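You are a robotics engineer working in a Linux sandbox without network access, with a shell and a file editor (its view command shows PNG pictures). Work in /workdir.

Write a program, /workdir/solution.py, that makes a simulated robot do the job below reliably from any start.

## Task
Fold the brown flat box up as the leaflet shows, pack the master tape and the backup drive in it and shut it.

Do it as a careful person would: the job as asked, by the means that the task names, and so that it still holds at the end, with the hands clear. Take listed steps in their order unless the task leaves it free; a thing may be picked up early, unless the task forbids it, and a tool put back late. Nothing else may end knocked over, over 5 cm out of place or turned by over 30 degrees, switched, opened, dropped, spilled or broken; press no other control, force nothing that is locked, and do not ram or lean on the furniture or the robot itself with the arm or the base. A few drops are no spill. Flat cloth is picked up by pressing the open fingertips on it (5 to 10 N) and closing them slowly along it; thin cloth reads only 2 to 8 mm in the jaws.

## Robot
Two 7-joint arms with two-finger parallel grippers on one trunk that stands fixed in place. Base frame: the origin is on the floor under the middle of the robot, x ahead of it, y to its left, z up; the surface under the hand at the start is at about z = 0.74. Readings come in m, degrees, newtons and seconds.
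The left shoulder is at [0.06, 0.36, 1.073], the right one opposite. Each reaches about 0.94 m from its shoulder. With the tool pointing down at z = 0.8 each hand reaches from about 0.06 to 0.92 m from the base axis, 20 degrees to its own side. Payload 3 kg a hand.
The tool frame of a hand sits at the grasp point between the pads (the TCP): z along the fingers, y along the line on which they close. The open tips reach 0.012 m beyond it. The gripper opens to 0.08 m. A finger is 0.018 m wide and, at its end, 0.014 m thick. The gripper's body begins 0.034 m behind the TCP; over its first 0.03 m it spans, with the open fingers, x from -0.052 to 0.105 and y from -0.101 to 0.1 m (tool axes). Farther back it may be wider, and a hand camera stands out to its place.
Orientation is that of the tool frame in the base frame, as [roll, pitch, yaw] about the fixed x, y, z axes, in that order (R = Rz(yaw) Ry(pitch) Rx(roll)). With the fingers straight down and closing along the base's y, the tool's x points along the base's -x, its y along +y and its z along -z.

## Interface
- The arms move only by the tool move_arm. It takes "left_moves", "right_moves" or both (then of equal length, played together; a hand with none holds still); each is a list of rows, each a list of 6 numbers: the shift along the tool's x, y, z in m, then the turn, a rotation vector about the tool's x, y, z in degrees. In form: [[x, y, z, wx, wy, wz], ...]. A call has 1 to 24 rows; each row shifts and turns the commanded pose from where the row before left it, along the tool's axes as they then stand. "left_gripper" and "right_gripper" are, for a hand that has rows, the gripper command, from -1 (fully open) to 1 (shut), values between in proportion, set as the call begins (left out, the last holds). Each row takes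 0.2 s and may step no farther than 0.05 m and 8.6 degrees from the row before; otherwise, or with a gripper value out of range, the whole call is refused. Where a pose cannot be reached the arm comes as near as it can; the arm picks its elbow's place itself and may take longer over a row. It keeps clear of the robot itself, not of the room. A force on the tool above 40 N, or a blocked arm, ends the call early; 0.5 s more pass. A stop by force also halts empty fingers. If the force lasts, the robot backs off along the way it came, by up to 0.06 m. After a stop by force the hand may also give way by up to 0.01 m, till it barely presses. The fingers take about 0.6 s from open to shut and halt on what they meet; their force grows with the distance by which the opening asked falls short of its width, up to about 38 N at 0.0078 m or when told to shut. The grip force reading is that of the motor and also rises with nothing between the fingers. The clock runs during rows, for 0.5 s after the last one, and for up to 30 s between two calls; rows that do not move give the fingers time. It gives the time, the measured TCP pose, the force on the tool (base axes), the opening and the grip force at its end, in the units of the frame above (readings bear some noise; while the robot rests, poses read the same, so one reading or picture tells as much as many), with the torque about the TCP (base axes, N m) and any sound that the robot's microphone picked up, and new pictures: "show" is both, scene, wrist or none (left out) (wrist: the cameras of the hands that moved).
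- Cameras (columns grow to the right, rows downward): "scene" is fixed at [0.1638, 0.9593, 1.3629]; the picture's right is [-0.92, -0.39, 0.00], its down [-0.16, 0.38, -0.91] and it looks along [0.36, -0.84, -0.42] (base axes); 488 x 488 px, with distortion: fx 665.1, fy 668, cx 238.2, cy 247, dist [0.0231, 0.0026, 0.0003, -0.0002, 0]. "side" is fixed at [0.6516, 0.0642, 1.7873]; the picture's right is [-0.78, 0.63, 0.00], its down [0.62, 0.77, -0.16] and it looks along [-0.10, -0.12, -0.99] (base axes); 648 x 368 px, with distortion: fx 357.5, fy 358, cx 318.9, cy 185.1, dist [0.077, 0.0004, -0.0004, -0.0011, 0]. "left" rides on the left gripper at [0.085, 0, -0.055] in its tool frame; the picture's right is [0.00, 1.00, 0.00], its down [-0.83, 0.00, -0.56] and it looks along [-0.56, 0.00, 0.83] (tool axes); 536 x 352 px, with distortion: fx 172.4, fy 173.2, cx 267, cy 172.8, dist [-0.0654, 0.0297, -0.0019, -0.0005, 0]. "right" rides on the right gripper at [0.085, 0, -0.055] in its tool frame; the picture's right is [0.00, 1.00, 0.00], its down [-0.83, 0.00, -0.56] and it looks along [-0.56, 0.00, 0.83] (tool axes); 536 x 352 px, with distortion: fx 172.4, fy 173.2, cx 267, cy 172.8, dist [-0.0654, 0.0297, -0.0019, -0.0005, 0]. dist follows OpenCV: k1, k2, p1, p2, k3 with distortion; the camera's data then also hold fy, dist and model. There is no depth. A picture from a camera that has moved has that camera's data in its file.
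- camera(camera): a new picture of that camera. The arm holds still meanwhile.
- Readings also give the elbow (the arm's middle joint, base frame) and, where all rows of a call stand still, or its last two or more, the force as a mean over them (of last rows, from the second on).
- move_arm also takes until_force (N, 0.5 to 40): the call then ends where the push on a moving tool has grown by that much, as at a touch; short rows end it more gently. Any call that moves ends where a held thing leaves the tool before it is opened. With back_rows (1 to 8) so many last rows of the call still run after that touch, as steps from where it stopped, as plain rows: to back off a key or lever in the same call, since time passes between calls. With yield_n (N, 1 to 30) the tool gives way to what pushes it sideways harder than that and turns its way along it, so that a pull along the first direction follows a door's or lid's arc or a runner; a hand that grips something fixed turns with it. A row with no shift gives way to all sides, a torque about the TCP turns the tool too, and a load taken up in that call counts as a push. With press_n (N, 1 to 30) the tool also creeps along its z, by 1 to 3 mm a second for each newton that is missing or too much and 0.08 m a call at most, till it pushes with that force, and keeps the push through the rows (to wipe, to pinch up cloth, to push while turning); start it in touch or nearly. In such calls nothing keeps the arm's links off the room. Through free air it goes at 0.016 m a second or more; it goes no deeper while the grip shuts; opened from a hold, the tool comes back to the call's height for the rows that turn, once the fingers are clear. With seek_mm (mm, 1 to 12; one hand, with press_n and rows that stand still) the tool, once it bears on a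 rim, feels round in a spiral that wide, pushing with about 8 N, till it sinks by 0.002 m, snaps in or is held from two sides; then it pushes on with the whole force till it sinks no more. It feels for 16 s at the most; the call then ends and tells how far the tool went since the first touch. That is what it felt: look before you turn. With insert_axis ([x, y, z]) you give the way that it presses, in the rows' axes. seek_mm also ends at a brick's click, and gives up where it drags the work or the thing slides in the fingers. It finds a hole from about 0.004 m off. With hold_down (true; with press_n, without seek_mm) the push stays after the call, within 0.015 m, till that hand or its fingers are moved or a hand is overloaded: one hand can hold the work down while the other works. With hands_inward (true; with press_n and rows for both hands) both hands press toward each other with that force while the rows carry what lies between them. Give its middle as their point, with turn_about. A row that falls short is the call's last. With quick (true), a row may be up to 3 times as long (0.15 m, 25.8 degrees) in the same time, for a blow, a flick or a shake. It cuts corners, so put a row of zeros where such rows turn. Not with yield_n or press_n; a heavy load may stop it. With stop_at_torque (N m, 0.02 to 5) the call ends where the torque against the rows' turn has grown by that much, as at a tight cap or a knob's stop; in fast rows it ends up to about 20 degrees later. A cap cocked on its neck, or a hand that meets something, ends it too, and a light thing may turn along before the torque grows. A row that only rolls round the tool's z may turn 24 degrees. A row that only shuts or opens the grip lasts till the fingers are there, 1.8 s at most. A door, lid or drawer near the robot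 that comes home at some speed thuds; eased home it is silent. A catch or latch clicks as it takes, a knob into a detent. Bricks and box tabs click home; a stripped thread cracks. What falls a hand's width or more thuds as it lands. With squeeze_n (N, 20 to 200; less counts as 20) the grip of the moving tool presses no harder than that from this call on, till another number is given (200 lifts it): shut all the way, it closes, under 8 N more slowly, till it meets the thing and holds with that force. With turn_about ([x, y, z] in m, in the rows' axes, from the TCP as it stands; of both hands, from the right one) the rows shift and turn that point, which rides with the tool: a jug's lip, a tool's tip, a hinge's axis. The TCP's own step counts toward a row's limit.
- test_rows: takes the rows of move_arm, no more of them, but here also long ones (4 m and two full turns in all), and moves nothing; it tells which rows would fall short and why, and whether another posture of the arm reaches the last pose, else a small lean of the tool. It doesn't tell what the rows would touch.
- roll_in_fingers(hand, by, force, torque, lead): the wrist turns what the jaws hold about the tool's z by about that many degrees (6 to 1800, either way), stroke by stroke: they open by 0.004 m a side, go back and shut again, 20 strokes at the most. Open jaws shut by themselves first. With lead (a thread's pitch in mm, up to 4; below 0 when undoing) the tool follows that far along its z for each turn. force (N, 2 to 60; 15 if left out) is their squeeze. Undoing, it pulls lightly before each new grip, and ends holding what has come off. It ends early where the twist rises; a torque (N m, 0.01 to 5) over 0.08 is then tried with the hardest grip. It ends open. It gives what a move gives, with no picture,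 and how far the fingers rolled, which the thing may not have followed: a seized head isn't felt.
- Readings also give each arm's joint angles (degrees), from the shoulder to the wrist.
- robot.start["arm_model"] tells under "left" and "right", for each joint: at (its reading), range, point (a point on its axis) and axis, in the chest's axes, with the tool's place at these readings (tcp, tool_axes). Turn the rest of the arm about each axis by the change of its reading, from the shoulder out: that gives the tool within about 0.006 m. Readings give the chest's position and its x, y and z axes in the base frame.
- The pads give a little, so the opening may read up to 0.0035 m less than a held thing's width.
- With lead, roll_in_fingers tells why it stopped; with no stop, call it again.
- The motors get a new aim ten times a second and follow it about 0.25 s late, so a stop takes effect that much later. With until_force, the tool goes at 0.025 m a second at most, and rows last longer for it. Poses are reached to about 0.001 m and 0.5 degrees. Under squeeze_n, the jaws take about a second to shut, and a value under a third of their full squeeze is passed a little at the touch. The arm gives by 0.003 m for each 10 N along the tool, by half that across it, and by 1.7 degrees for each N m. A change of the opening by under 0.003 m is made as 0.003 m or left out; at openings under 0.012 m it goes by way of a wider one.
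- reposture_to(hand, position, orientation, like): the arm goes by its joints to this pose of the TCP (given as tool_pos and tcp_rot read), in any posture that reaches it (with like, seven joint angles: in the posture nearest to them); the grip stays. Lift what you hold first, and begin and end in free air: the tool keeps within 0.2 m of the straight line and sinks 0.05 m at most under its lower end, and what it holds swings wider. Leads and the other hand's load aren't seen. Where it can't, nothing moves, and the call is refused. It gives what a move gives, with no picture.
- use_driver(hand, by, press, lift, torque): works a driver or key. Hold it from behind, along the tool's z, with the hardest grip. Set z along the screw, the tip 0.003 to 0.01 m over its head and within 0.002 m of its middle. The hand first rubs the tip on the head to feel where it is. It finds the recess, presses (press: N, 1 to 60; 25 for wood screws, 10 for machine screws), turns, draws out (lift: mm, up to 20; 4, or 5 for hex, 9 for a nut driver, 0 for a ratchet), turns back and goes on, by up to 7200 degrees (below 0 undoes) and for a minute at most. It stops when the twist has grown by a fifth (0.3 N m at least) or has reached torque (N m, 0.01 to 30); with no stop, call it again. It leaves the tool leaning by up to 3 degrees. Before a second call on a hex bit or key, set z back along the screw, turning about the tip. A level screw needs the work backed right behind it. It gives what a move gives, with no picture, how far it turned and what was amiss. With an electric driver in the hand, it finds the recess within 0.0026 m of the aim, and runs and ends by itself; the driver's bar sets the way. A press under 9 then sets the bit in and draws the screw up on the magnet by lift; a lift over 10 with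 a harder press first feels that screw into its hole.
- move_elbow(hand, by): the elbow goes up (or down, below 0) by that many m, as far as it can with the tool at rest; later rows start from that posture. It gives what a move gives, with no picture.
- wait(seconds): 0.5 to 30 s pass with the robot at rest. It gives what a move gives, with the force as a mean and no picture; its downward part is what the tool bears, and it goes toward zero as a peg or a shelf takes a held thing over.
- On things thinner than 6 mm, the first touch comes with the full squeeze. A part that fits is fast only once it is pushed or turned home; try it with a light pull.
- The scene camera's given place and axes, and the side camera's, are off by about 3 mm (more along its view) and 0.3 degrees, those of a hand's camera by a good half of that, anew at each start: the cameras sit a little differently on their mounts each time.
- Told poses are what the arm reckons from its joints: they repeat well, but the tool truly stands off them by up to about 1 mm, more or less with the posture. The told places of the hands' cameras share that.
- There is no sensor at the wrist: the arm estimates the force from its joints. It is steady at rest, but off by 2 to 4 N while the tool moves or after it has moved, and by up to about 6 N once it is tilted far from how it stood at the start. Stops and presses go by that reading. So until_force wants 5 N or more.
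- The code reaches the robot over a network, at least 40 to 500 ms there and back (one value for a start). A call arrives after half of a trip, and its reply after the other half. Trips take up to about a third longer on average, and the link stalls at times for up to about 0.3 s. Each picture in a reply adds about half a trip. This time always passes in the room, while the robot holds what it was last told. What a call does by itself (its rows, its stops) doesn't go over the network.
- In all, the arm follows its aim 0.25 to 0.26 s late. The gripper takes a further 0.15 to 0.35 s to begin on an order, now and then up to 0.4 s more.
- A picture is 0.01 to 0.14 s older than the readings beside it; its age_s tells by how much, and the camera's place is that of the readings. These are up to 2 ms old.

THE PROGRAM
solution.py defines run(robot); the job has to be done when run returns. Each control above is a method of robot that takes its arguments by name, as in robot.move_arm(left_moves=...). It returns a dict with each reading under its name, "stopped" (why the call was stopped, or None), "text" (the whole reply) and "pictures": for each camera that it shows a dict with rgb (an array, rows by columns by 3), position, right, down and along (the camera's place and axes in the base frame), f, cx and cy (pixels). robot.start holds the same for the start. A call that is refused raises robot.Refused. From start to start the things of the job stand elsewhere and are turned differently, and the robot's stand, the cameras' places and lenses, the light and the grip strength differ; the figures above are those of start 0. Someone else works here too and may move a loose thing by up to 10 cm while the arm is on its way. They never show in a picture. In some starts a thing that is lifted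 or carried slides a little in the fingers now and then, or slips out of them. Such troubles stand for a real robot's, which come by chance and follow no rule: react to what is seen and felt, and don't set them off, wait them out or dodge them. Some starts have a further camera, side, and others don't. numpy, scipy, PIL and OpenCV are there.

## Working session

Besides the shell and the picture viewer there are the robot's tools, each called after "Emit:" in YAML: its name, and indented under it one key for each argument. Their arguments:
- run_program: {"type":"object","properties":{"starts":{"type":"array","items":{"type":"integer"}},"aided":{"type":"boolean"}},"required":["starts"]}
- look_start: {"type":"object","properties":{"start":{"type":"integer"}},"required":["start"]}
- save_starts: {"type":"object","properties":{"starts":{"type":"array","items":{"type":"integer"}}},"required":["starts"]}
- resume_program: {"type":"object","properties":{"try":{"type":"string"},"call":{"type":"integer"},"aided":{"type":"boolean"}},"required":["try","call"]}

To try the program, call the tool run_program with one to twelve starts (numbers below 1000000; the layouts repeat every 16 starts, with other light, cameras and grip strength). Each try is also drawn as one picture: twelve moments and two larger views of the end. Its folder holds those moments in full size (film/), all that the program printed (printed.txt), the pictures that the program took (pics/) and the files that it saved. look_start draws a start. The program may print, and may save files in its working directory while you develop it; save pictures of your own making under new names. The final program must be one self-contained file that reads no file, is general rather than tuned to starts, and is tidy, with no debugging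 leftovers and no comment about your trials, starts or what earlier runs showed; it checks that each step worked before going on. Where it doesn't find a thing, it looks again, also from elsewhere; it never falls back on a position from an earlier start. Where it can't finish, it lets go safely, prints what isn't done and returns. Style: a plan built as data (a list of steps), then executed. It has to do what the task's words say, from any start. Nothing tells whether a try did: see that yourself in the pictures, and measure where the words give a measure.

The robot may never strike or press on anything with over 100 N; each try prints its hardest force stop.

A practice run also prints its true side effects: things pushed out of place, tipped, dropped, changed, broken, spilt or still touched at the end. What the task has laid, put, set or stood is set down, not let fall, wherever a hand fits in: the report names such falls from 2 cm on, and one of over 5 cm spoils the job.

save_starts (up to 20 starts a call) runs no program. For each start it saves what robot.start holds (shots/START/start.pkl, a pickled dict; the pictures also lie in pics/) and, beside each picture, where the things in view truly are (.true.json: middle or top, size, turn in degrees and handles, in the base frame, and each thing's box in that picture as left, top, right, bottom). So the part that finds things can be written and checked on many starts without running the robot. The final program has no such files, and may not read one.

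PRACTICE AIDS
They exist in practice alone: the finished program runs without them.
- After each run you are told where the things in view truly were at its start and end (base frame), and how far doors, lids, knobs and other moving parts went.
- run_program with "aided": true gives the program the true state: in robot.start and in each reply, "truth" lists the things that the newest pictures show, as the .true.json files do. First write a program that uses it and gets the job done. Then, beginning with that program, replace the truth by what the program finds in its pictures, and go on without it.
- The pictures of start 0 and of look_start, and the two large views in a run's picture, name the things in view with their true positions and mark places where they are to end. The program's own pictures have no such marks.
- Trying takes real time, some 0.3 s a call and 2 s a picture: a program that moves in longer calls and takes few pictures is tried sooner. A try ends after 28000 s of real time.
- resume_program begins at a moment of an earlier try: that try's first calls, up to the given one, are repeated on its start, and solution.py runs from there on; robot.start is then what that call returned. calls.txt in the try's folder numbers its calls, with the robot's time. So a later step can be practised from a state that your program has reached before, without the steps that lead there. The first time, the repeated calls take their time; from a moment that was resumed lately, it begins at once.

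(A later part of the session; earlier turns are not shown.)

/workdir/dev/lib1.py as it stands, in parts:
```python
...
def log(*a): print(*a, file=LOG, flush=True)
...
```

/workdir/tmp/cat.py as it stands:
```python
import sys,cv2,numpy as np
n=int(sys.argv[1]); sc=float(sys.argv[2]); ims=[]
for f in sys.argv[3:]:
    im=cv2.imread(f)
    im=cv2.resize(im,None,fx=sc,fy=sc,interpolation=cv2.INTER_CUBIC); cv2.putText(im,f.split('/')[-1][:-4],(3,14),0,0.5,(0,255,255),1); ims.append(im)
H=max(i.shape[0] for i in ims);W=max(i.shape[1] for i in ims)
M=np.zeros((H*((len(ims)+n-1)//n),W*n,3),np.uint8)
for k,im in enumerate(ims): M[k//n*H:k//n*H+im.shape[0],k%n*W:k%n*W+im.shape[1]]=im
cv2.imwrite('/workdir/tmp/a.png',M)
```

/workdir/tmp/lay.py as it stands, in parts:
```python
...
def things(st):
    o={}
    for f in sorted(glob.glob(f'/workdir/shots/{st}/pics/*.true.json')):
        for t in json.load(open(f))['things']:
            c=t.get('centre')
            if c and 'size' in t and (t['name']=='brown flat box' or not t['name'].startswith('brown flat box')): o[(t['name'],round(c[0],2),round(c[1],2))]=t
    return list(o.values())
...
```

```bash
cd /workdir; python3 tmp/lay.py; for r in 039 040 041 042; do echo "=== $r"; cat runs/${r}_start0/log.txt | cut -c1-140 | tail -n 34; done
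```

```text
10 leaflet [0.63, -0.42, 0.873] [0.42, 0.193, 0.265]
=== 039
LOOK 37  box 510 -52 y-87 t0 RFE=85 RS=90 LBE=80 RBE=85 LS=90 LFE=77
== BE 37
== ears 38
LOOK 39 IW box 510 -52 y-87 t0 LBE=80 LFE=77 RFE=85 LS=90 RS=90 RBE=85
45 roll 5.7 g17 r p [  -1.4 -125.6    7.1] F [ 4.6 -4.2 23.4] w73.1
46 roll 13.5 g18 r p [  -1.3 -124.    12.5] F [ 6.5 -1.8 25.7] w71.4
47 roll 22.4 g15 r p [  -1.6 -122.2   19.7] F [ 3.2 -2.1 28.3] w62.3
48 roll 29.3 g9 r p [  -2.1 -123.7   21.9] F [ 1.7 -7.9 24.2] w37.8
LOOK 51 IW box 531 -50 y-87 t1 IW=40 LBE=79 WT=2 LS=90 FW=-4 LFE=76 RFE=85 BW=1 RBE=85 RS=90
== pry 51
58 clamp l p [-86.4  42.8  16.9] F [ 0.2 -0.   0.2] w2.4
LOOK 59  box 531 -50 y-87 t1 LBE=79 LS=90 BW=1 IW=40 LFE=76 WT=2 RFE=85 RBE=85 FW=-4 RS=90
== held 59
63 rise r p [  45.  -120.4   55. ] F [ 2.3 -3.2 -2.1] w0.0
LOOK 64  box 533 -51 y-86 t2 LBE=79 IW=77 LS=89 WT=11 RFE=85 FW=18 BW=1 LFE=78 RS=90 RBE=85
65 rise r p [ 44.9 -74.6  64.9] F [-0.8 -3.2  0. ] w0.0
LOOK 66  box 534 -52 y-85 t1 LBE=79 IW=76 LS=90 WT=11 RFE=87 FW=58 BW=1 RS=89 LFE=87 RBE=85
67 open r p [ 45.2 -84.8  56. ] F [-0.2 -5.   1.9] w42.7
LOOK 68  box 534 -51 y-85 t0 LBE=79 IW=85 LS=90 RFE=85 WT=12 FW=37 LFE=86 RS=89 RBE=85
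69 curl r p [ 44.6 -75.4  52.9] F [  4.3 -13.7  11.7] w43.0
LOOK 70  box 539 -48 y-84 t0 LBE=79 RFE=85 IW=103 LS=90 WT=13 FW=38 BW=-1 RS=89 LFE=86 RBE=85
71 curl r p [ 45.8 -72.6  44.3] F [  8.2 -21.   12.9] w43.7
LOOK 72  box 545 -46 y-83 t1 LBE=79 RFE=85 IW=117 LS=91 WT=14 FW=28 BW=-1 LFE=86 RS=90 RBE=85
73 curl r p [ 45.7 -68.6  38.1] F [  6.9 -16.6  12.7] w39.5
LOOK 74  box 546 -46 y-83 t1 RFE=89 LBE=79 IW=124 LS=91 WT=13 FW=30 BW=-1 RS=90 LFE=89 RBE=85
75 curl r p [ 46.1 -65.8  28.3] F [ 1.2 -4.4  3.3] w31.8
LOOK 76  box 539 -51 y-84 t1 RFE=86 LBE=79 LS=90 IW=142 FW=22 WT=10 RS=90 LFE=86 BW=-1 RBE=85
77 curl r p [ 45.7 -68.7  21.6] F [ 2.1 -2.5  3. ] w22.0
LOOK 78  box 535 -51 y-85 t0 RFE=86 LBE=79 LS=90 IW=150 FW=21 WT=10 RS=90 LFE=86 RBE=85
79 curl r p [ 45.5 -72.9  15.7] F [ 3.  -1.5  3.8] w13.3
LOOK 80  box 534 -51 y-85 t0 RFE=85 LBE=79 LS=90 IW=155 FW=14 WT=13 RS=90 LFE=84 RBE=85
82 pinch r p [ 44.5 -72.3  15.5] F [0.  0.2 5.2] w2.4
LOOK 83  box 531 -52 y-86 t0 RFE=90 LBE=79 LS=90 FW=15 IW=155 WT=13 RS=89 LFE=84 RBE=85
LOOK 86  box 532 -50 y-87 t0 LBE=79 LS=90 RFE=85 IW=91 FW=22 WT=3 RS=88 LFE=82 RBE=85
=== 040
LOOK 1  box 532 -50 y-87 t0 LBE=79 LS=90 RFE=85 IW=91 FW=22 WT=3 RS=88 LFE=82 RBE=85
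  ELB right 3 30 -> 46 0.0 [0.  0.6 0. ]
5 rise r p [ 44.6 -57.5  57.7] F [ 1.1 -4.5 -1. ] w61.9
LOOK 6  box 535 -50 y-85 t0 LBE=79 IW=91 RFE=89 LS=90 WT=3 FW=78 RS=89 LFE=89 RBE=85
8 curl r p [ 44.5 -64.7  51. ] F [ 1.2 -3.  -2.7] w40.9
LOOK 9  box 535 -51 y-85 t2 RFE=89 LBE=79 IW=91 WT=3 LS=92 FW=78 RS=89 LFE=89 RBE=85
11 curl r p [ 44.  -64.3  39. ] F [ 0.9 -1.6  2.6] w33.3
LOOK 12  box 534 -51 y-86 t0 RFE=89 LBE=79 IW=110 WT=4 LS=90 FW=81 RS=89 LFE=89 RBE=85
14 curl r p [ 44.1 -65.7  31. ] F [-0.  -0.1  3. ] w26.2
LOOK 15  box 533 -51 y-86 t0 RFE=89 LBE=79 IW=129 WT=6 LS=90 FW=86 RS=90 LFE=89 RBE=85
17 curl r p [ 43.9 -69.1  24.7] F [-1.   1.9  2.7] w19.9
LOOK 18  box 531 -51 y-87 t0 RFE=90 LBE=79 IW=141 WT=8 FW=91 LS=90 RS=90 LFE=90 RBE=85
20 curl r p [ 44.1 -71.2  22.1] F [-0.   3.  12.5] w16.4
LOOK 21  box 530 -51 y-87 t0 RFE=90 LBE=79 IW=136 FW=91 WT=21 LS=90 RS=90 LFE=90 RBE=85
23 pinch r p [ 43.7 -72.7  21.1] F [-3.   0.7  6.7] w10.1
LOOK 24  box 532 -50 y-87 t0 RFE=90 LBE=79 IW=128 FW=91 WT=45 LS=91 RS=91 LFE=90 RBE=85
LOOK 26  box 531 -50 y-87 t0 RFE=90 LBE=79 IW=124 FW=90 WT=36 LS=90 RS=91 LFE=90 RBE=85
LOOK 28  box 532 -50 y-87 t0 LBE=79 LS=90 IW=92 RFE=88 WT=22 FW=52 RS=91 LFE=87 LW=1 RBE=84
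=== 041
right_tool_pos: [0.4612, -0.0982, 0.7723]
right_tcp_rot: [179.9, -0.2, -86.9]
right_force: [-0.5, -1.2, 1.5]
right_torque: [0.07, 0.09, 0.4]
right_grip_width: 0.014
right_grip_force: 10.6
right_joint angles: [-40.0, 61.1, 65.9, 132.2, -81.5, 54.1, -10.0]
right_elbow: [0.3328, -0.4908, 1.196]
left joints allow a turn about the tool's z of: [50.0, -60.0]
chest position: [-0.0002, 0.0, 1.0728]
chest axes: [[1.0, 0.0, 0.0001], [0.0, 1.0, 0.0], [-0.0001, 0.0, 1.0]]
stops so far: 1, the hardest at 40 N
stopped in row 4 (left hand): the force on the tool changed by as much as was asked; the commanded pose now lies on the row's line, as far a
12 press l p [-49.5 -73.   52. ] F [-4.3 -0.3 14.3] w0.0
12  r p [ 43.6 -70.9  20.3] F [2.4 0.5 0.1] w13.6
LOOK 13  box 530 -51 y-87 t0 RFE=90 LFE=90 IW=129 FW=91 WT=37 RS=91 LS=91 RBE=85 LBE=79
14 press l p [-49.5 -72.7  51.7] F [-3.6  0.2 24.1] w0.0
14  r p [ 43.7 -71.2  20.3] F [ 2.7 -0.5 -0.2] w12.9
LOOK 15  box 530 -51 y-87 t0 RFE=90 LFE=90 IW=128 FW=91 WT=41 RS=91 LS=91 RBE=85 LBE=79
16 pinch l p [-49.5 -71.8  51.5] F [-3.6  2.4 22.9] w0.0
16  r p [ 43.7 -71.1  20.3] F [ 2.5 -1.9 -0.8] w10.5
LOOK 17  box 531 -50 y-86 t0 RFE=90 LFE=90 IW=126 FW=91 WT=48 RS=91 LS=91 RBE=85 LBE=79
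18 press l p [-49.4 -71.2  51. ] F [-4.4  4.1 25.8] w0.0
18  r p [ 43.8 -71.9  20.2] F [ 2.8 -2.   0. ] w9.1
LOOK 19  box 531 -50 y-86 t0 RFE=90 LFE=90 IW=122 FW=91 WT=56 RS=91 LS=91 RBE=85 LBE=79
20 loose l p [-49.3 -71.8  49.8] F [-3.4  2.4 24.4] w0.0
20  r p [ 43.4 -71.   20.4] F [ 0.2  1.6 -1.6] w14.0
LOOK 21  box 531 -50 y-86 t0 RFE=90 LFE=90 IW=105 FW=89 WT=68 RS=91 LS=91 RBE=85 LBE=79
22 press l p [-49.2 -71.6  49.4] F [-3.9  1.9 26.8] w0.0
22  r p [ 43.4 -71.1  20.5] F [ 0.5  1.3 -1.2] w14.0
LOOK 23  box 531 -50 y-86 t0 RFE=90 LFE=90 IW=101 FW=89 WT=72 RS=91 LS=91 RBE=85 LBE=79
LOOK 26  box 530 -51 y-87 t0 RFE=90 IW=114 FW=90 WT=54 LFE=90 RS=91 LS=91 RBE=85 LBE=79
LOOK 28  box 529 -51 y-87 t0 RFE=89 IW=107 FW=87 WT=44 LFE=89 RS=91 LS=91 RBE=84 LBE=79
LOOK 31  box 538 -50 y-87 t0 IW=88 LFE=88 WT=35 RFE=88 FW=52 LS=91 RS=91 RBE=84 LBE=79
=== 042
LOOK 1  box 531 -50 y-86 t0 RFE=90 IW=101 FW=89 WT=72 RS=91 LS=91 RBE=85 LBE=79
2 pinch l p [-49.5 -70.8  49.5] F [-3.2  3.3 26.4] w0.0
2  r p [ 43.  -73.8  20.4] F [ 2.4 -1.8 -0.3] w9.1
LOOK 3  box 531 -50 y-86 t0 RFE=90 IW=110 FW=90 WT=70 RS=91 LS=91 RBE=84 LBE=79
4 press l p [-49.6 -70.9  49.4] F [-5.   3.  31.3] w0.0
4  r p [ 43.  -73.7  20.4] F [ 2.7 -1.8 -0.4] w9.1
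LOOK 5  box 531 -50 y-86 t0 RFE=90 IW=110 FW=90 WT=70 RS=91 LS=91 RBE=84 LBE=79
  SND 6 heard: click, click
6 loose l p [-49.5 -71.2  48.1] F [-4.1  2.8 27.6] w0.0
6  r p [ 42.8 -72.9  20.5] F [ 0.9  0.7 -0.3] w13.3
LOOK 7  box 531 -50 y-86 t0 RFE=90 IW=97 FW=90 WT=84 RS=91 LS=91 RBE=84 LBE=79 BW=-1
9 press l p [-49.5 -71.4  47.7] F [-2.4  3.1 33.9] w0.0
9  r p [ 42.8 -73.   20.6] F [ 1.1  0.8 -0.1] w13.3
LOOK 10  box 531 -50 y-86 t1 RFE=90 IW=93 FW=89 WT=88 RS=91 LS=91 RBE=84 LBE=79 BW=-1
11 pinch l p [-49.4 -70.9  47.6] F [-2.1  3.8 33.9] w0.0
11  r p [ 42.7 -73.3  20.7] F [-0.9 -1.6 -0.2] w9.5
LOOK 12  box 531 -50 y-86 t1 RFE=90 IW=93 FW=90 WT=88 RS=91 LS=91 RBE=84 LBE=79 BW=-1
12 press l p [-49.4 -70.9  47.6] F [-2.1  3.8 33.9] w0.0
12  r p [ 42.7 -73.3  20.7] F [-0.9 -1.6 -0.2] w9.5
LOOK 13  box 531 -50 y-86 t1 RFE=90 IW=93 FW=90 WT=88 RS=91 LS=91 RBE=84 LBE=79 BW=-1
14 loose l p [-49.5 -71.3  47.6] F [-1.9  3.  33.6] w0.0
14  r p [ 43.6 -73.3  21. ] F [1.6 0.3 0.6] w12.6
LOOK 15  box 531 -50 y-86 t1 RFE=90 IW=91 FW=89 WT=90 RS=91 LS=91 RBE=84 LBE=79 BW=-1
LOOK 18  box 530 -48 y-85 t0 RFE=90 IW=91 FW=89 WT=88 RS=91 LS=91 RBE=84 LBE=79
LOOK 20  box 530 -48 y-85 t0 RFE=90 IW=91 FW=89 WT=88 RS=91 LS=91 RBE=84 LBE=79
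LOOK 22  box 530 -48 y-85 t0 WT=88 IW=91 FW=89 LS=91 RS=91 LBE=79 RBE=84
```

View /workdir/tmp/a.png

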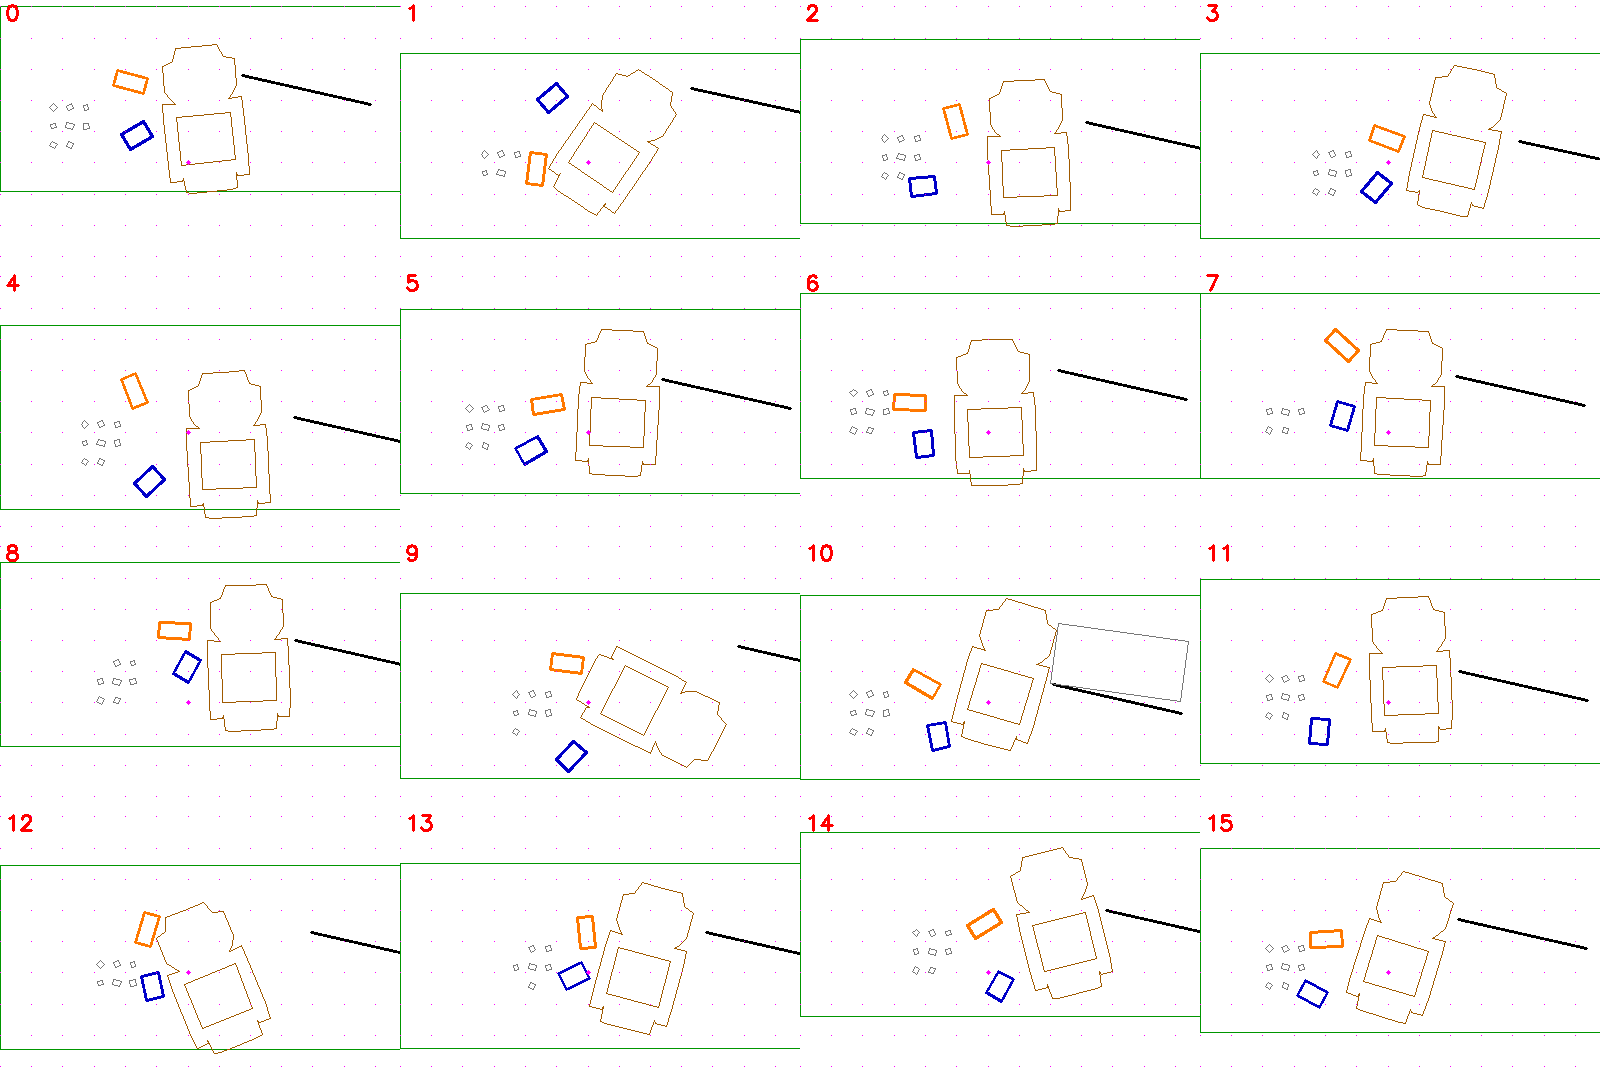

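```bash
cd /workdir; for r in 033 043 044 045 046; do echo "=== $r"; grep -E "roll|STOP|LOOK.* (RS|LS|IW|LW|RW|LF) box" runs/${r}_start0/log.txt | sed -E 's/(LOOK [0-9]+ (..) box [^t]*t[0-9]+).*(\2=[0-9]+).*/\1 \3/' | cut -c1-110 | head -32; done; awk '/^def run\(/{f=1} f' runs/043_start0/solution.py runs/044_start0/solution.py | grep -E "^    (X|pry|L\.|R\.|slide|clamp|hold|over|unclamp)" | cut -c1-200 | head -40
```

```text
=== 033
LOOK 6 RS box 510 -46 y-88 t0
12 roll 5.5 g17 r p [88.6  1.   6.9] F [ 4.9 -3.  18.9] w72.4
13 roll 13.8 g18 r p [86.6  0.9 12.7] F [ 7.7 -2.3 26.3] w70.0
14 roll 22.5 g18 r p [84.4  1.2 19.3] F [ 6.  -3.1 32.1] w62.3
15 roll 29.0 g0 r p [83.1  0.4 16.9] F [-3.5 -0.5  6.4] w29.7
LOOK 18 RS box 511 -37 y-89 t0 RS=22
LOOK 21 LS box 511 -37 y-89 t0 RS=22
27 roll 5.5 g17 l p [-88.1   0.4   6.2] F [-5.8 -4.8 18.4] w72.8
28 roll 13.4 g18 l p [-86.2   0.7  11.8] F [-5.3 -5.  26.5] w70.7
29 roll 22.2 g15 l p [-84.1   1.1  18.5] F [-3.4 -1.8 26.8] w62.3
30 roll 29.1 g13 l p [-84.9   1.4  22.1] F [-6.  -2.8 24.7] w52.2
  STOP left 31 stopped in row 3 (left hand): the force on the tool passed its limit at 40 N (the readings are 
LOOK 33 LS box 514 -53 y-88 t0 LS=23
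  STOP right 63 stopped in row 2 (right hand): the force on the tool passed its limit at 40 N (the readings ar
162 roll 5.9 g17 r p [  -1.1 -126.     7.3] F [ 3.3 -3.2 20.1] w71.7
163 roll 13.5 g19 r p [  -1.3 -124.3   12.6] F [ 3.6 -6.  27.5] w70.0
164 roll 23.0 g17 r p [  -2.  -125.2   18.8] F [  4.8 -10.6  28. ] w56.0
165 roll 29.4 g13 r p [  -2.2 -123.7   21.8] F [ 1.9 -8.2 25.2] w47.6
  STOP right 194 stopped in row 3 (right hand): the force on the tool passed its limit at 49 N (the readings a
=== 043
LOOK 16 LW box 471 -50 y-90 t0 LBE=79 RS=91 RBE=84 LS=91 WT=88 IW=91 FW=89
22 roll 5.7 g17 l p [-74.6 182.    6.3] F [-4.8 -2.5 17.9] w71.1
23 roll 13.5 g16 l p [-72.7 181.9  11.5] F [-4.9 -4.3 26.7] w67.9
24 roll 21.9 g0 l p [-67.6 182.1  14.5] F [ 4.4  0.4 19.1] w44.8
LOOK 27 LW box 469 -43 y-90 t0 LW=14
34 roll 6.4 g12 l p [-75.5 181.5   6.9] F [-3.8 -1.5 16. ] w63.7
35 roll 14.3 g14 l p [-73.1 181.6  11.9] F [-4.4 -4.6 26.4] w57.7
36 roll 22.5 g8 l p [-70.2 181.7  16.4] F [ 0.6 -2.1 20.1] w44.4
LOOK 39 LW box 467 -47 y-91 t0 LW=37
LOOK 44 RW box 467 -47 y-91 t0 LW=37 RBE=84 LBE=79 LF=1 RS=91 LS=91 WT=88
50 roll 5.7 g15 r p [ 74.6 176.2   7.2] F [ 4.3 -4.  18.2] w70.7
51 roll 13.8 g18 r p [ 72.6 176.6  12.7] F [ 3.7 -4.  25.4] w66.5
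52 roll 20.4 g12 r p [ 70.3 176.5  17.9] F [ 2.2 -1.7 24.6] w59.2
LOOK 55 RW box 466 -37 y-88 t0 RW=22
LOOK 97 LF box 468 -37 y-88 t0 LF=1
103 roll 6.8 g15 l p [-19.4 259.7   7.2] F [ 0.3  5.4 15.7] w63.7
104 roll 14.5 g17 l p [-20.  258.4  11.5] F [-4.5  3.6 25. ] w58.4
105 roll 23.3 g11 l p [-19.9 257.   17.2] F [-1.7  2.7 23.1] w49.3
LOOK 108 LF box 456 -39 y-87 t0 LF=20
=== 044
=== 045
  STOP left 13 stopped in row 7 (left hand): the force on the tool passed its limit at 40 N (the readings are 
=== 046
    X = look(b, 'right'); aside(R, X, -60); aside(L, X); L.over(X.pose((-100, 100, 110), 90), z=110)
    clamp(L, X, -1, 42); X = Frame(470, -50, -90); L.go(X.pose((-86.5, 42, 17), 90, (0, 22)), step=10, deg=2); unclamp(L); X = look(b, 'left')
    X = pry_until(b, L, 'LW', (-116, 180), 180, -90, last=((0, 8, 3),)); L.over(X.pose((-160, 180, 100), -90), z=100)
    R.over(X.pose((90, 170, 110), -90))
    X = pry_until(b, R, 'RW', (116, 175), 0, -90, last=((0, 8, 3),)); log('== pried', b.n)
    R.over(X.pose((70, 150, 130), -90)); R.over(X.pose((50, 170, 130), 0))
    holdat(R, X, (50, 190), 0); overfold(b, L, R, X, (-82.3, 185), 180, -90, L=33.7, away=X.pose((80, 150, 130), 0), end=170); X = look(b, 'left'); log('== LW', b.n)
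    R.over(X.pose((130, 170, 110), -90), z=110); L.over(X.pose((-100, 190, 110), 180), z=110)
    holdat(L, X, (-50, 190), 180); overfold(b, R, L, X, (82.3, 175), 0, -90, L=33.7, away=X.pose((-100, 200, 110), 180), end=170); X = look(b, 'right'); log('== RW', b.n)
    R.over(X.pose((130, 60, 110), -90), z=110); L.over(X.pose((-20, 260, 110), 180), z=110)
    X = pry_until(b, L, 'LF', (-20, 296.5), 90, 180, last=((0, 8, 3),)); log('== pried', b.n)
    L.over(X.pose((-20, 320, 110), 180), z=110)
    holdat(R, X, (0, 135), -90); overfold(b, L, R, X, (-20, 262.5), 90, 180, L=34, away=X.pose((100, 0, 110), -90), end=174); X = look(b, 'left'); log('== LF', b.n)
    X = look(b, 'left'); L.over(X.pose((-120, 130, 130), 90), z=130)
    clamp(L, X, -1, 42); X = Frame(410, -30, -90); L.go(X.pose((-86.5, 42, 17), 90, (0, 22)), step=10, deg=2); unclamp(L); X = look(b, 'left')
    L.over(X.pose((-20, 300, 110), 180), z=110)
    holdat(R, X, (0, 125), -90); overfold(b, L, X, (-20, 262.5), 90, 180, L=34, end=164); R.over(X.pose((45, -60, 110), 0)); X = look(b, 'left'); log('== LF', b.n)
```

```bash
cd /workdir/runs; ls 039_start0/pics/*.png | tr '\n' ' ' | sed 's/039_start0.pics.//g'; echo; ls 057_start0/pics/*.png | tr '\n' ' ' | sed 's/057_start0.pics.//g'; cat 039_start0/pics/166_left.json; python3 ../tmp/cat.py 2 1.5 039_start0/pics/166_left.png 039_start0/pics/187_right.png $(ls 039_start0/pics/*.png | sed -n '9p;11p;$p') $(ls 057_start0/pics/*left.png | tail -1)
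```

```text
166_left.png 167_right.png 182_right.png 187_right.png 193_left.png 197_left.png 202_left.png 207_left.png 209_right.png 222_right.png 231_left.png 236_right.png 238_right.png 241_right.png 243_right.png 245_right.png 247_right.png 249_right.png 251_right.png 253_right.png 256_right.png 259_right.png 
475_left.png 476_left.png 482_left.png 486_left.png 501_left.png 504_left.png 517_right.png 521_right.png 532_side.png 534_side.png 536_side.png 538_side.png 541_side.png {"position": [0.3197, 0.0584, 0.8976], "right": [-0.0522, 0.9986, -0.0017], "down": [0.825, 0.0441, 0.5634], "along": [0.5628, 0.0279, -0.8261], "f": 172.4, "cx": 267.0, "cy": 172.8, "fy": 173.2, "dist": [-0.0654, 0.0297, -0.0019, -0.0005, 0], "model": "radial", "age_s": 0.043}
```

View /workdir/tmp/a.png

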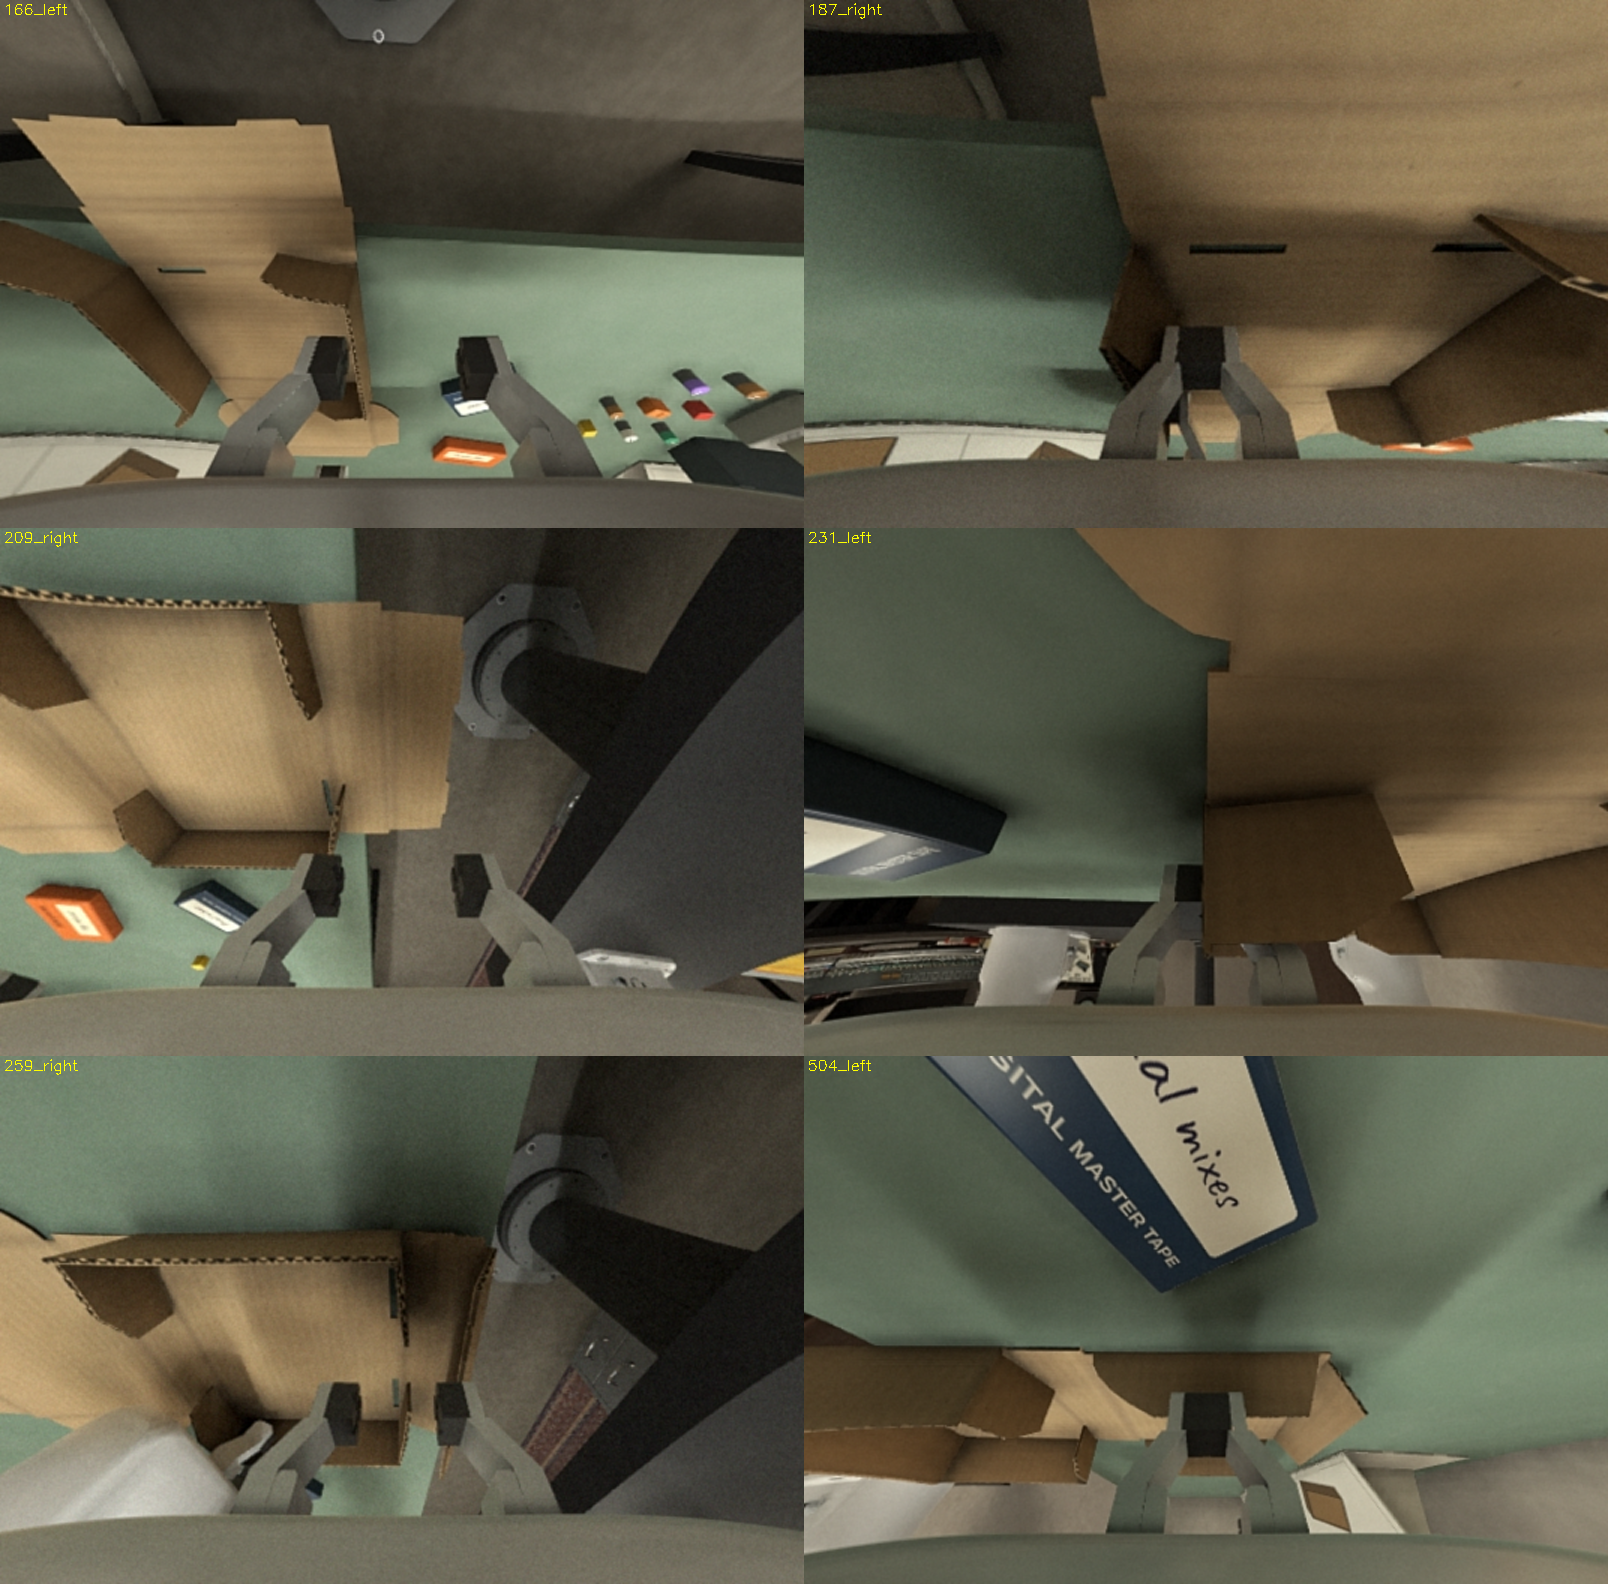

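```bash
cd /workdir; cat > tmp/col.py <<'E'
import sys; sys.path.insert(0,'/workdir/tmp')
import pickle,numpy as np,cv2
from lay import *
np.set_printoptions(precision=2,suppress=True,linewidth=220)
def proj(p,P):
    d=P/1000-np.array(p['position']); z=d@p['along']; x=d@p['right']/z; y=d@p['down']/z; k1,k2,p1,p2,k3=p['dist']; r=x*x+y*y; g=1+k1*r+k2*r*r+k3*r**3
    return np.c_[p['cx']+p['f']*(x*g+2*p1*x*y+p2*(r+2*x*x)),p['cy']+p['fy']*(y*g+p1*(r+2*y*y)+2*p2*x*y)],z
import matplotlib
E
python3 - <<'E'
import sys; sys.path.insert(0,'/workdir/tmp')
import pickle,numpy as np,cv2
ims=[]
for st in range(16):
    s=pickle.load(open(f'/workdir/shots/{st}/start.pkl','rb'))
    p=s['pictures']['left' if st%2 else 'right']; ims.append(np.array(p['rgb'])[:,:,::-1])
    print(st,[(k,np.array(p['rgb']).shape,round(p['f']),np.round(p['dist'],3).tolist(),p.get('model')) for k,p in s['pictures'].items() if k in('left','right')])
H=max(i.shape[0] for i in ims);W=max(i.shape[1] for i in ims)
M=np.zeros((4*H,4*W,3),np.uint8)
for k,im in enumerate(ims): M[k//4*H:k//4*H+im.shape[0],k%4*W:k%4*W+im.shape[1]]=im
cv2.imwrite('/workdir/tmp/a.png',cv2.resize(M,None,fx=.8,fy=.8,interpolation=cv2.INTER_AREA))
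E
```

```text
0 [('right', (352, 536, 3), 172, [-0.065, 0.03, -0.002, -0.0, 0.0], 'radial'), ('left', (352, 536, 3), 172, [-0.065, 0.03, -0.002, -0.0, 0.0], 'radial')]
1 [('right', (352, 536, 3), 172, [-0.065, 0.03, -0.002, -0.0, 0.0], 'radial'), ('left', (352, 536, 3), 172, [-0.065, 0.03, -0.002, -0.0, 0.0], 'radial')]
2 [('right', (352, 536, 3), 172, [-0.065, 0.03, -0.002, -0.0, 0.0], 'radial'), ('left', (352, 536, 3), 172, [-0.065, 0.03, -0.002, -0.0, 0.0], 'radial')]
3 [('right', (352, 536, 3), 172, [-0.065, 0.03, -0.002, -0.0, 0.0], 'radial'), ('left', (352, 536, 3), 172, [-0.065, 0.03, -0.002, -0.0, 0.0], 'radial')]
4 [('right', (352, 536, 3), 172, [-0.065, 0.03, -0.002, -0.0, 0.0], 'radial'), ('left', (352, 536, 3), 172, [-0.065, 0.03, -0.002, -0.0, 0.0], 'radial')]
5 [('right', (352, 536, 3), 172, [-0.065, 0.03, -0.002, -0.0, 0.0], 'radial'), ('left', (352, 536, 3), 172, [-0.065, 0.03, -0.002, -0.0, 0.0], 'radial')]
6 [('right', (352, 536, 3), 172, [-0.065, 0.03, -0.002, -0.0, 0.0], 'radial'), ('left', (352, 536, 3), 172, [-0.065, 0.03, -0.002, -0.0, 0.0], 'radial')]
7 [('right', (352, 536, 3), 172, [-0.065, 0.03, -0.002, -0.0, 0.0], 'radial'), ('left', (352, 536, 3), 172, [-0.065, 0.03, -0.002, -0.0, 0.0], 'radial')]
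8 [('right', (352, 536, 3), 172, [-0.065, 0.03, -0.002, -0.0, 0.0], 'radial'), ('left', (352, 536, 3), 172, [-0.065, 0.03, -0.002, -0.0, 0.0], 'radial')]
9 [('right', (352, 536, 3), 172, [-0.065, 0.03, -0.002, -0.0, 0.0], 'radial'), ('left', (352, 536, 3), 172, [-0.065, 0.03, -0.002, -0.0, 0.0], 'radial')]
10 [('right', (352, 536, 3), 172, [-0.065, 0.03, -0.002, -0.0, 0.0], 'radial'), ('left', (352, 536, 3), 172, [-0.065, 0.03, -0.002, -0.0, 0.0], 'radial')]
11 [('right', (352, 536, 3), 172, [-0.065, 0.03, -0.002, -0.0, 0.0], 'radial'), ('left', (352, 536, 3), 172, [-0.065, 0.03, -0.002, -0.0, 0.0], 'radial')]
12 [('right', (352, 536, 3), 172, [-0.065, 0.03, -0.002, -0.0, 0.0], 'radial'), ('left', (352, 536, 3), 172, [-0.065, 0.03, -0.002, -0.0, 0.0], 'radial')]
13 [('right', (352, 536, 3), 172, [-0.065, 0.03, -0.002, -0.0, 0.0], 'radial'), ('left', (352, 536, 3), 172, [-0.065, 0.03, -0.002, -0.0, 0.0], 'radial')]
14 [('right', (352, 536, 3), 172, [-0.065, 0.03, -0.002, -0.0, 0.0], 'radial'), ('left', (352, 536, 3), 172, [-0.065, 0.03, -0.002, -0.0, 0.0], 'radial')]
15 [('right', (352, 536, 3), 172, [-0.065, 0.03, -0.002, -0.0, 0.0], 'radial'), ('left', (352, 536, 3), 172, [-0.065, 0.03, -0.002, -0.0, 0.0], 'radial')]
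```

View /workdir/tmp/a.png

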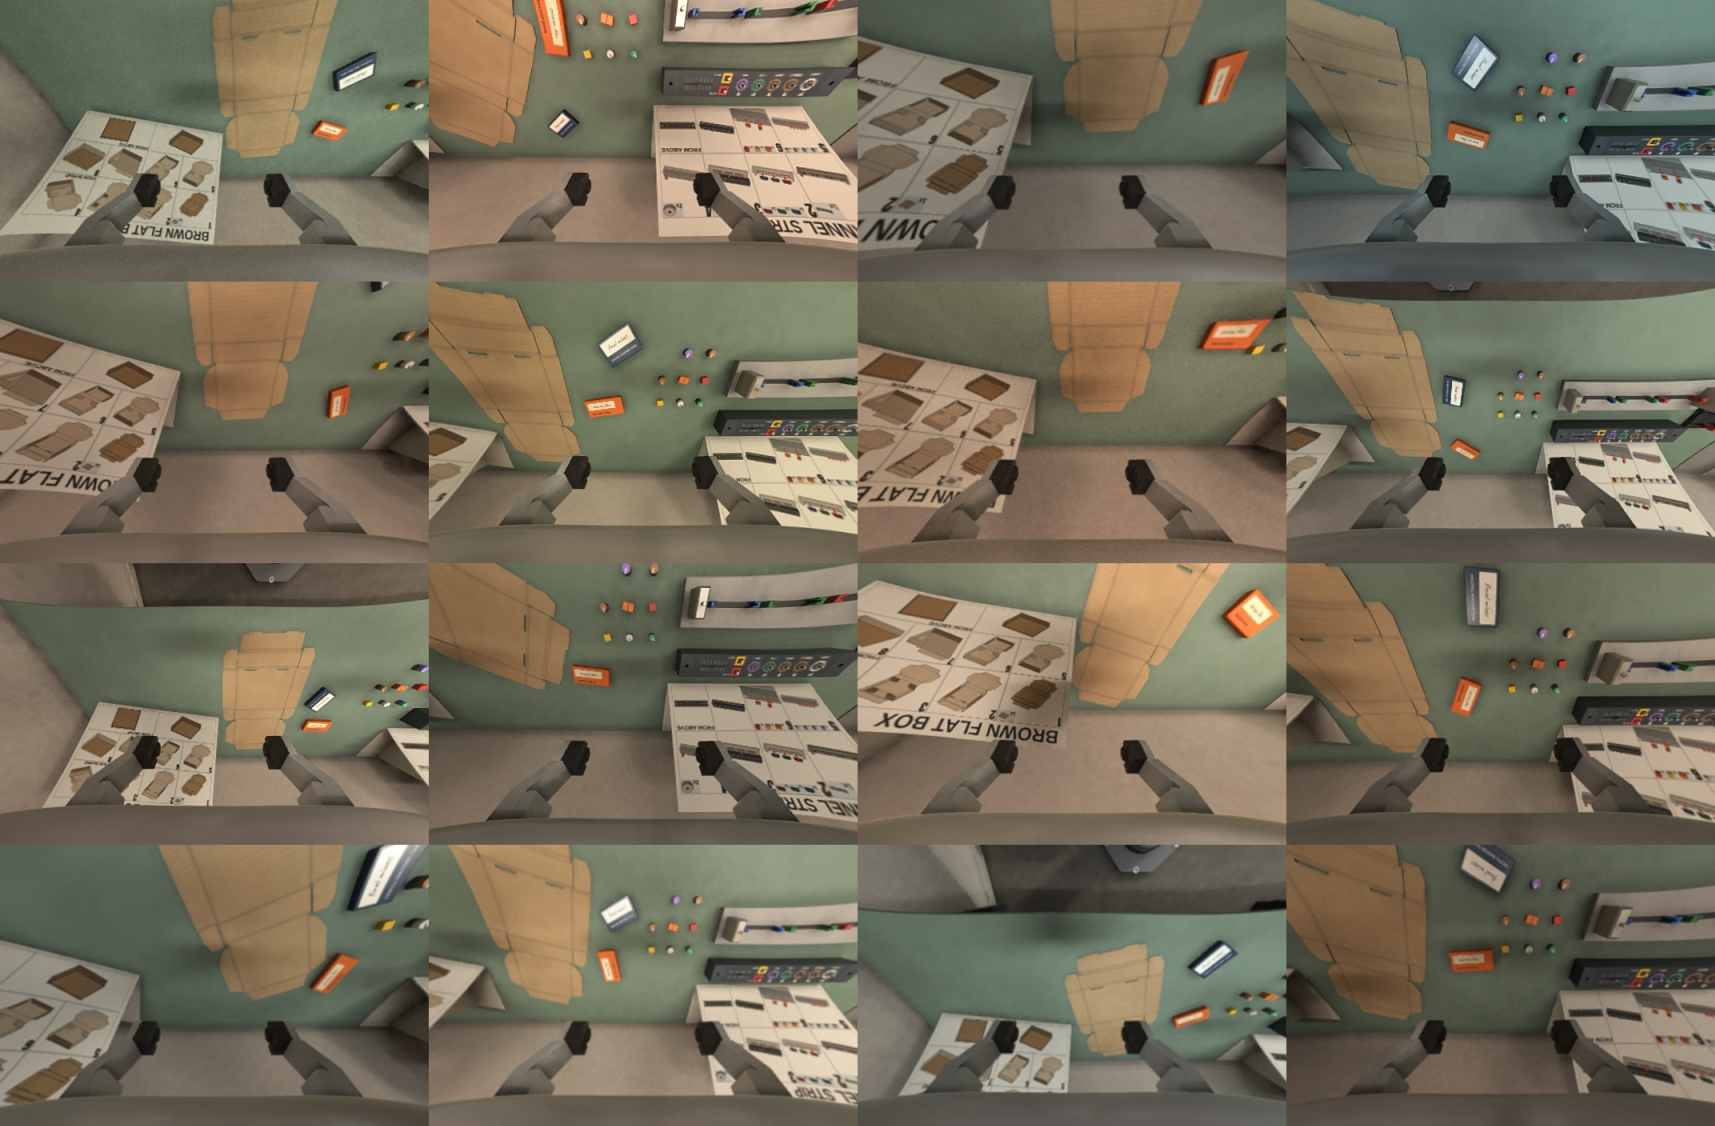

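```bash
cd /workdir; sed -i '$d' tmp/col.py; cat >> tmp/col.py <<'E'
def chroma(rgb):
    l=np.log(cv2.GaussianBlur(rgb.astype(np.float32),(0,0),1)+3); return np.dstack([l[...,0]-l[...,1],l[...,2]-l[...,1],l[...,1]])
def ref(c):
    g=-(c[:290,:,0]+c[:290,:,1]); m=np.median(c[:290][g>np.percentile(g,85)],0)
    for i in range(4): m=np.median(c[:290][np.linalg.norm(c[:290,:,:2]-m[:2],axis=2)<.08],0)
    return m
def samp(p,c,P):
    uv,z=proj(p,P); ok=(z>0)&(uv[:,0]>3)&(uv[:,0]<530)&(uv[:,1]>3)&(uv[:,1]<200); uv=uv[ok].round().astype(int)
    return c[uv[:,1],uv[:,0]]
if __name__=='__main__':
  for st in range(16):
    s=pickle.load(open(f'/workdir/shots/{st}/start.pkl','rb')); T={t['name']:t for t in things(st)}
    for k in ('left',):
        p=s['pictures'][k]; c=chroma(np.array(p['rgb'])); m=ref(c); o=[]
        for n,loc in (('brown flat box',[(x,y,3) for x in range(-70,71,20) for y in range(-50,250,20)]),('backup drive',[(x,y,18) for x in (-44,44) for y in range(-18,19,6)]),('master tape',[(x,y,17) for x in (-37,37) for y in range(-22,23,6)]),('master tape',[(x,y,17) for x in range(-20,21,5) for y in (-8,0,8)])):
            t=T[n]; L=np.array(loc,float); P=np.c_[L[:,:2]@R2(t['yaw']).T+np.array(t['centre'][:2])*1000,L[:,2]+740]; v=samp(p,c,P)
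            o.append(np.median(v,0)-m if len(v) else None)
        near=c[:200][np.linalg.norm(c[:200,:,:2]-m[:2],axis=2)<.15]
        print(st,k[0],m,near.std(0)[:2],*o,'body',np.median(c[320:340,200:330].reshape(-1,3),0)-m)
  for f in sorted(glob.glob('/workdir/runs/039_start0/pics/*right.png'))[:8]:
    c=chroma(cv2.imread(f)[:,:,::-1]); print(f[-14:],ref(c),np.median(c[325:345,200:330].reshape(-1,3),0))
E
python3 tmp/col.py
```

```text
0 l [-0.12 -0.19  4.79] [0.02 0.02] [ 0.29 -0.16  0.08] [ 0.74 -0.47 -0.08] [ 0.03  0.22 -0.22] [0.12 0.1  0.43] body [ 0.15  0.04 -0.38]
1 l [-0.   -0.22  4.74] [0.03 0.02] [ 0.31 -0.16  0.1 ] [ 0.71 -0.41 -0.09] [ 0.    0.12 -0.16] [0.1  0.12 0.34] body [ 0.13  0.07 -0.  ]
2 l [-0.07 -0.15  4.59] [0.03 0.02] [ 0.31 -0.16  0.  ] [ 0.68 -0.37 -0.1 ] [ 0.02  0.22 -0.23] [0.07 0.18 0.04] body [ 0.15  0.06 -0.14]
3 l [-0.22 -0.07  4.71] [0.02 0.02] [ 0.32 -0.16  0.02] [ 0.77 -0.47 -0.1 ] [-0.    0.17 -0.3 ] [0.15 0.1  0.49] body [ 0.15  0.05 -0.29]
4 l [-0.02 -0.18  4.4 ] [0.03 0.02] [ 0.33 -0.17  0.01] [ 0.72 -0.42 -0.16] None None body [ 0.16  0.07 -0.14]
5 l [-0.07 -0.24  4.82] [0.02 0.02] [ 0.3  -0.16  0.01] [ 0.74 -0.46 -0.1 ] [ 0.01  0.21 -0.35] [0.11 0.12 0.5 ] body [ 0.17  0.06 -0.09]
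6 l [-0.07 -0.17  4.61] [0.03 0.02] [ 0.31 -0.16  0.06] [ 0.76 -0.44 -0.13] [ 0.05  0.19 -0.13] [0.12 0.1  0.62] body [ 0.15  0.05 -0.37]
7 l [-0.1  -0.17  4.8 ] [0.03 0.02] [ 0.31 -0.16  0.02] None [-0.02  0.23 -0.51] [0.13 0.09 0.41] body [ 0.18  0.05 -0.39]
8 l [-0.08 -0.19  4.73] [0.02 0.02] [ 0.29 -0.16  0.14] [ 0.71 -0.43 -0.12] [ 0.02  0.15 -0.06] [0.12 0.09 0.46] body [ 0.18  0.06 -0.38]
9 l [-0.06 -0.21  4.58] [0.03 0.02] [ 0.32 -0.17  0.09] [ 0.76 -0.47 -0.13] None None body [ 0.14  0.06 -0.14]
10 l [-0.09 -0.17  4.87] [0.03 0.02] [ 0.3  -0.17 -0.06] [ 0.5  -0.25 -0.1 ] [ 0.02  0.11 -0.15] [0.1  0.12 0.5 ] body [ 0.14  0.07 -0.37]
11 l [-0.04 -0.21  4.64] [0.02 0.02] [ 0.31 -0.16  0.08] [ 0.31 -0.11 -0.01] [ 0.01  0.05 -0.28] [0.14 0.08 0.35] body [ 0.15  0.07 -0.26]
12 l [-0.09 -0.17  4.48] [0.03 0.03] [ 0.32 -0.17  0.19] [ 0.79 -0.5  -0.06] [0.08 0.17 0.43] [0.11 0.11 0.69] body [0.15 0.06 0.08]
13 l [-0.07 -0.2   4.87] [0.03 0.02] [ 0.29 -0.16  0.12] [ 0.66 -0.38 -0.07] [ 0.04  0.18 -0.03] [0.08 0.15 0.55] body [ 0.16  0.06 -0.34]
14 l [-0.1  -0.14  4.77] [0.03 0.02] [ 0.29 -0.16  0.16] [ 0.75 -0.42 -0.06] None None body [ 0.13  0.04 -0.15]
15 l [-0.05 -0.19  4.42] [0.03 0.02] [ 0.32 -0.17  0.03] [ 0.8  -0.51 -0.16] [ 0.03  0.18 -0.37] [0.15 0.08 0.41] body [ 0.15  0.07 -0.07]
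/167_right.png [-0.12 -0.18  4.88] [ 0.06 -0.2   4.77]
/182_right.png [-0.13 -0.19  4.92] [ 0.05 -0.12  4.75]
/187_right.png [-0.13 -0.19  4.56] [ 0.09 -0.17  4.51]
/209_right.png [-0.13 -0.17  4.85] [ 0.04 -0.15  4.76]
/222_right.png [ 0.2  -0.36  4.48] [ 0.04 -0.14  4.81]
/236_right.png [-0.14 -0.17  4.82] [ 0.02 -0.15  4.69]
/238_right.png [-0.13 -0.17  4.92] [ 0.02 -0.15  4.9 ]
/241_right.png [-0.14 -0.17  4.92] [ 0.02 -0.15  4.85]
```

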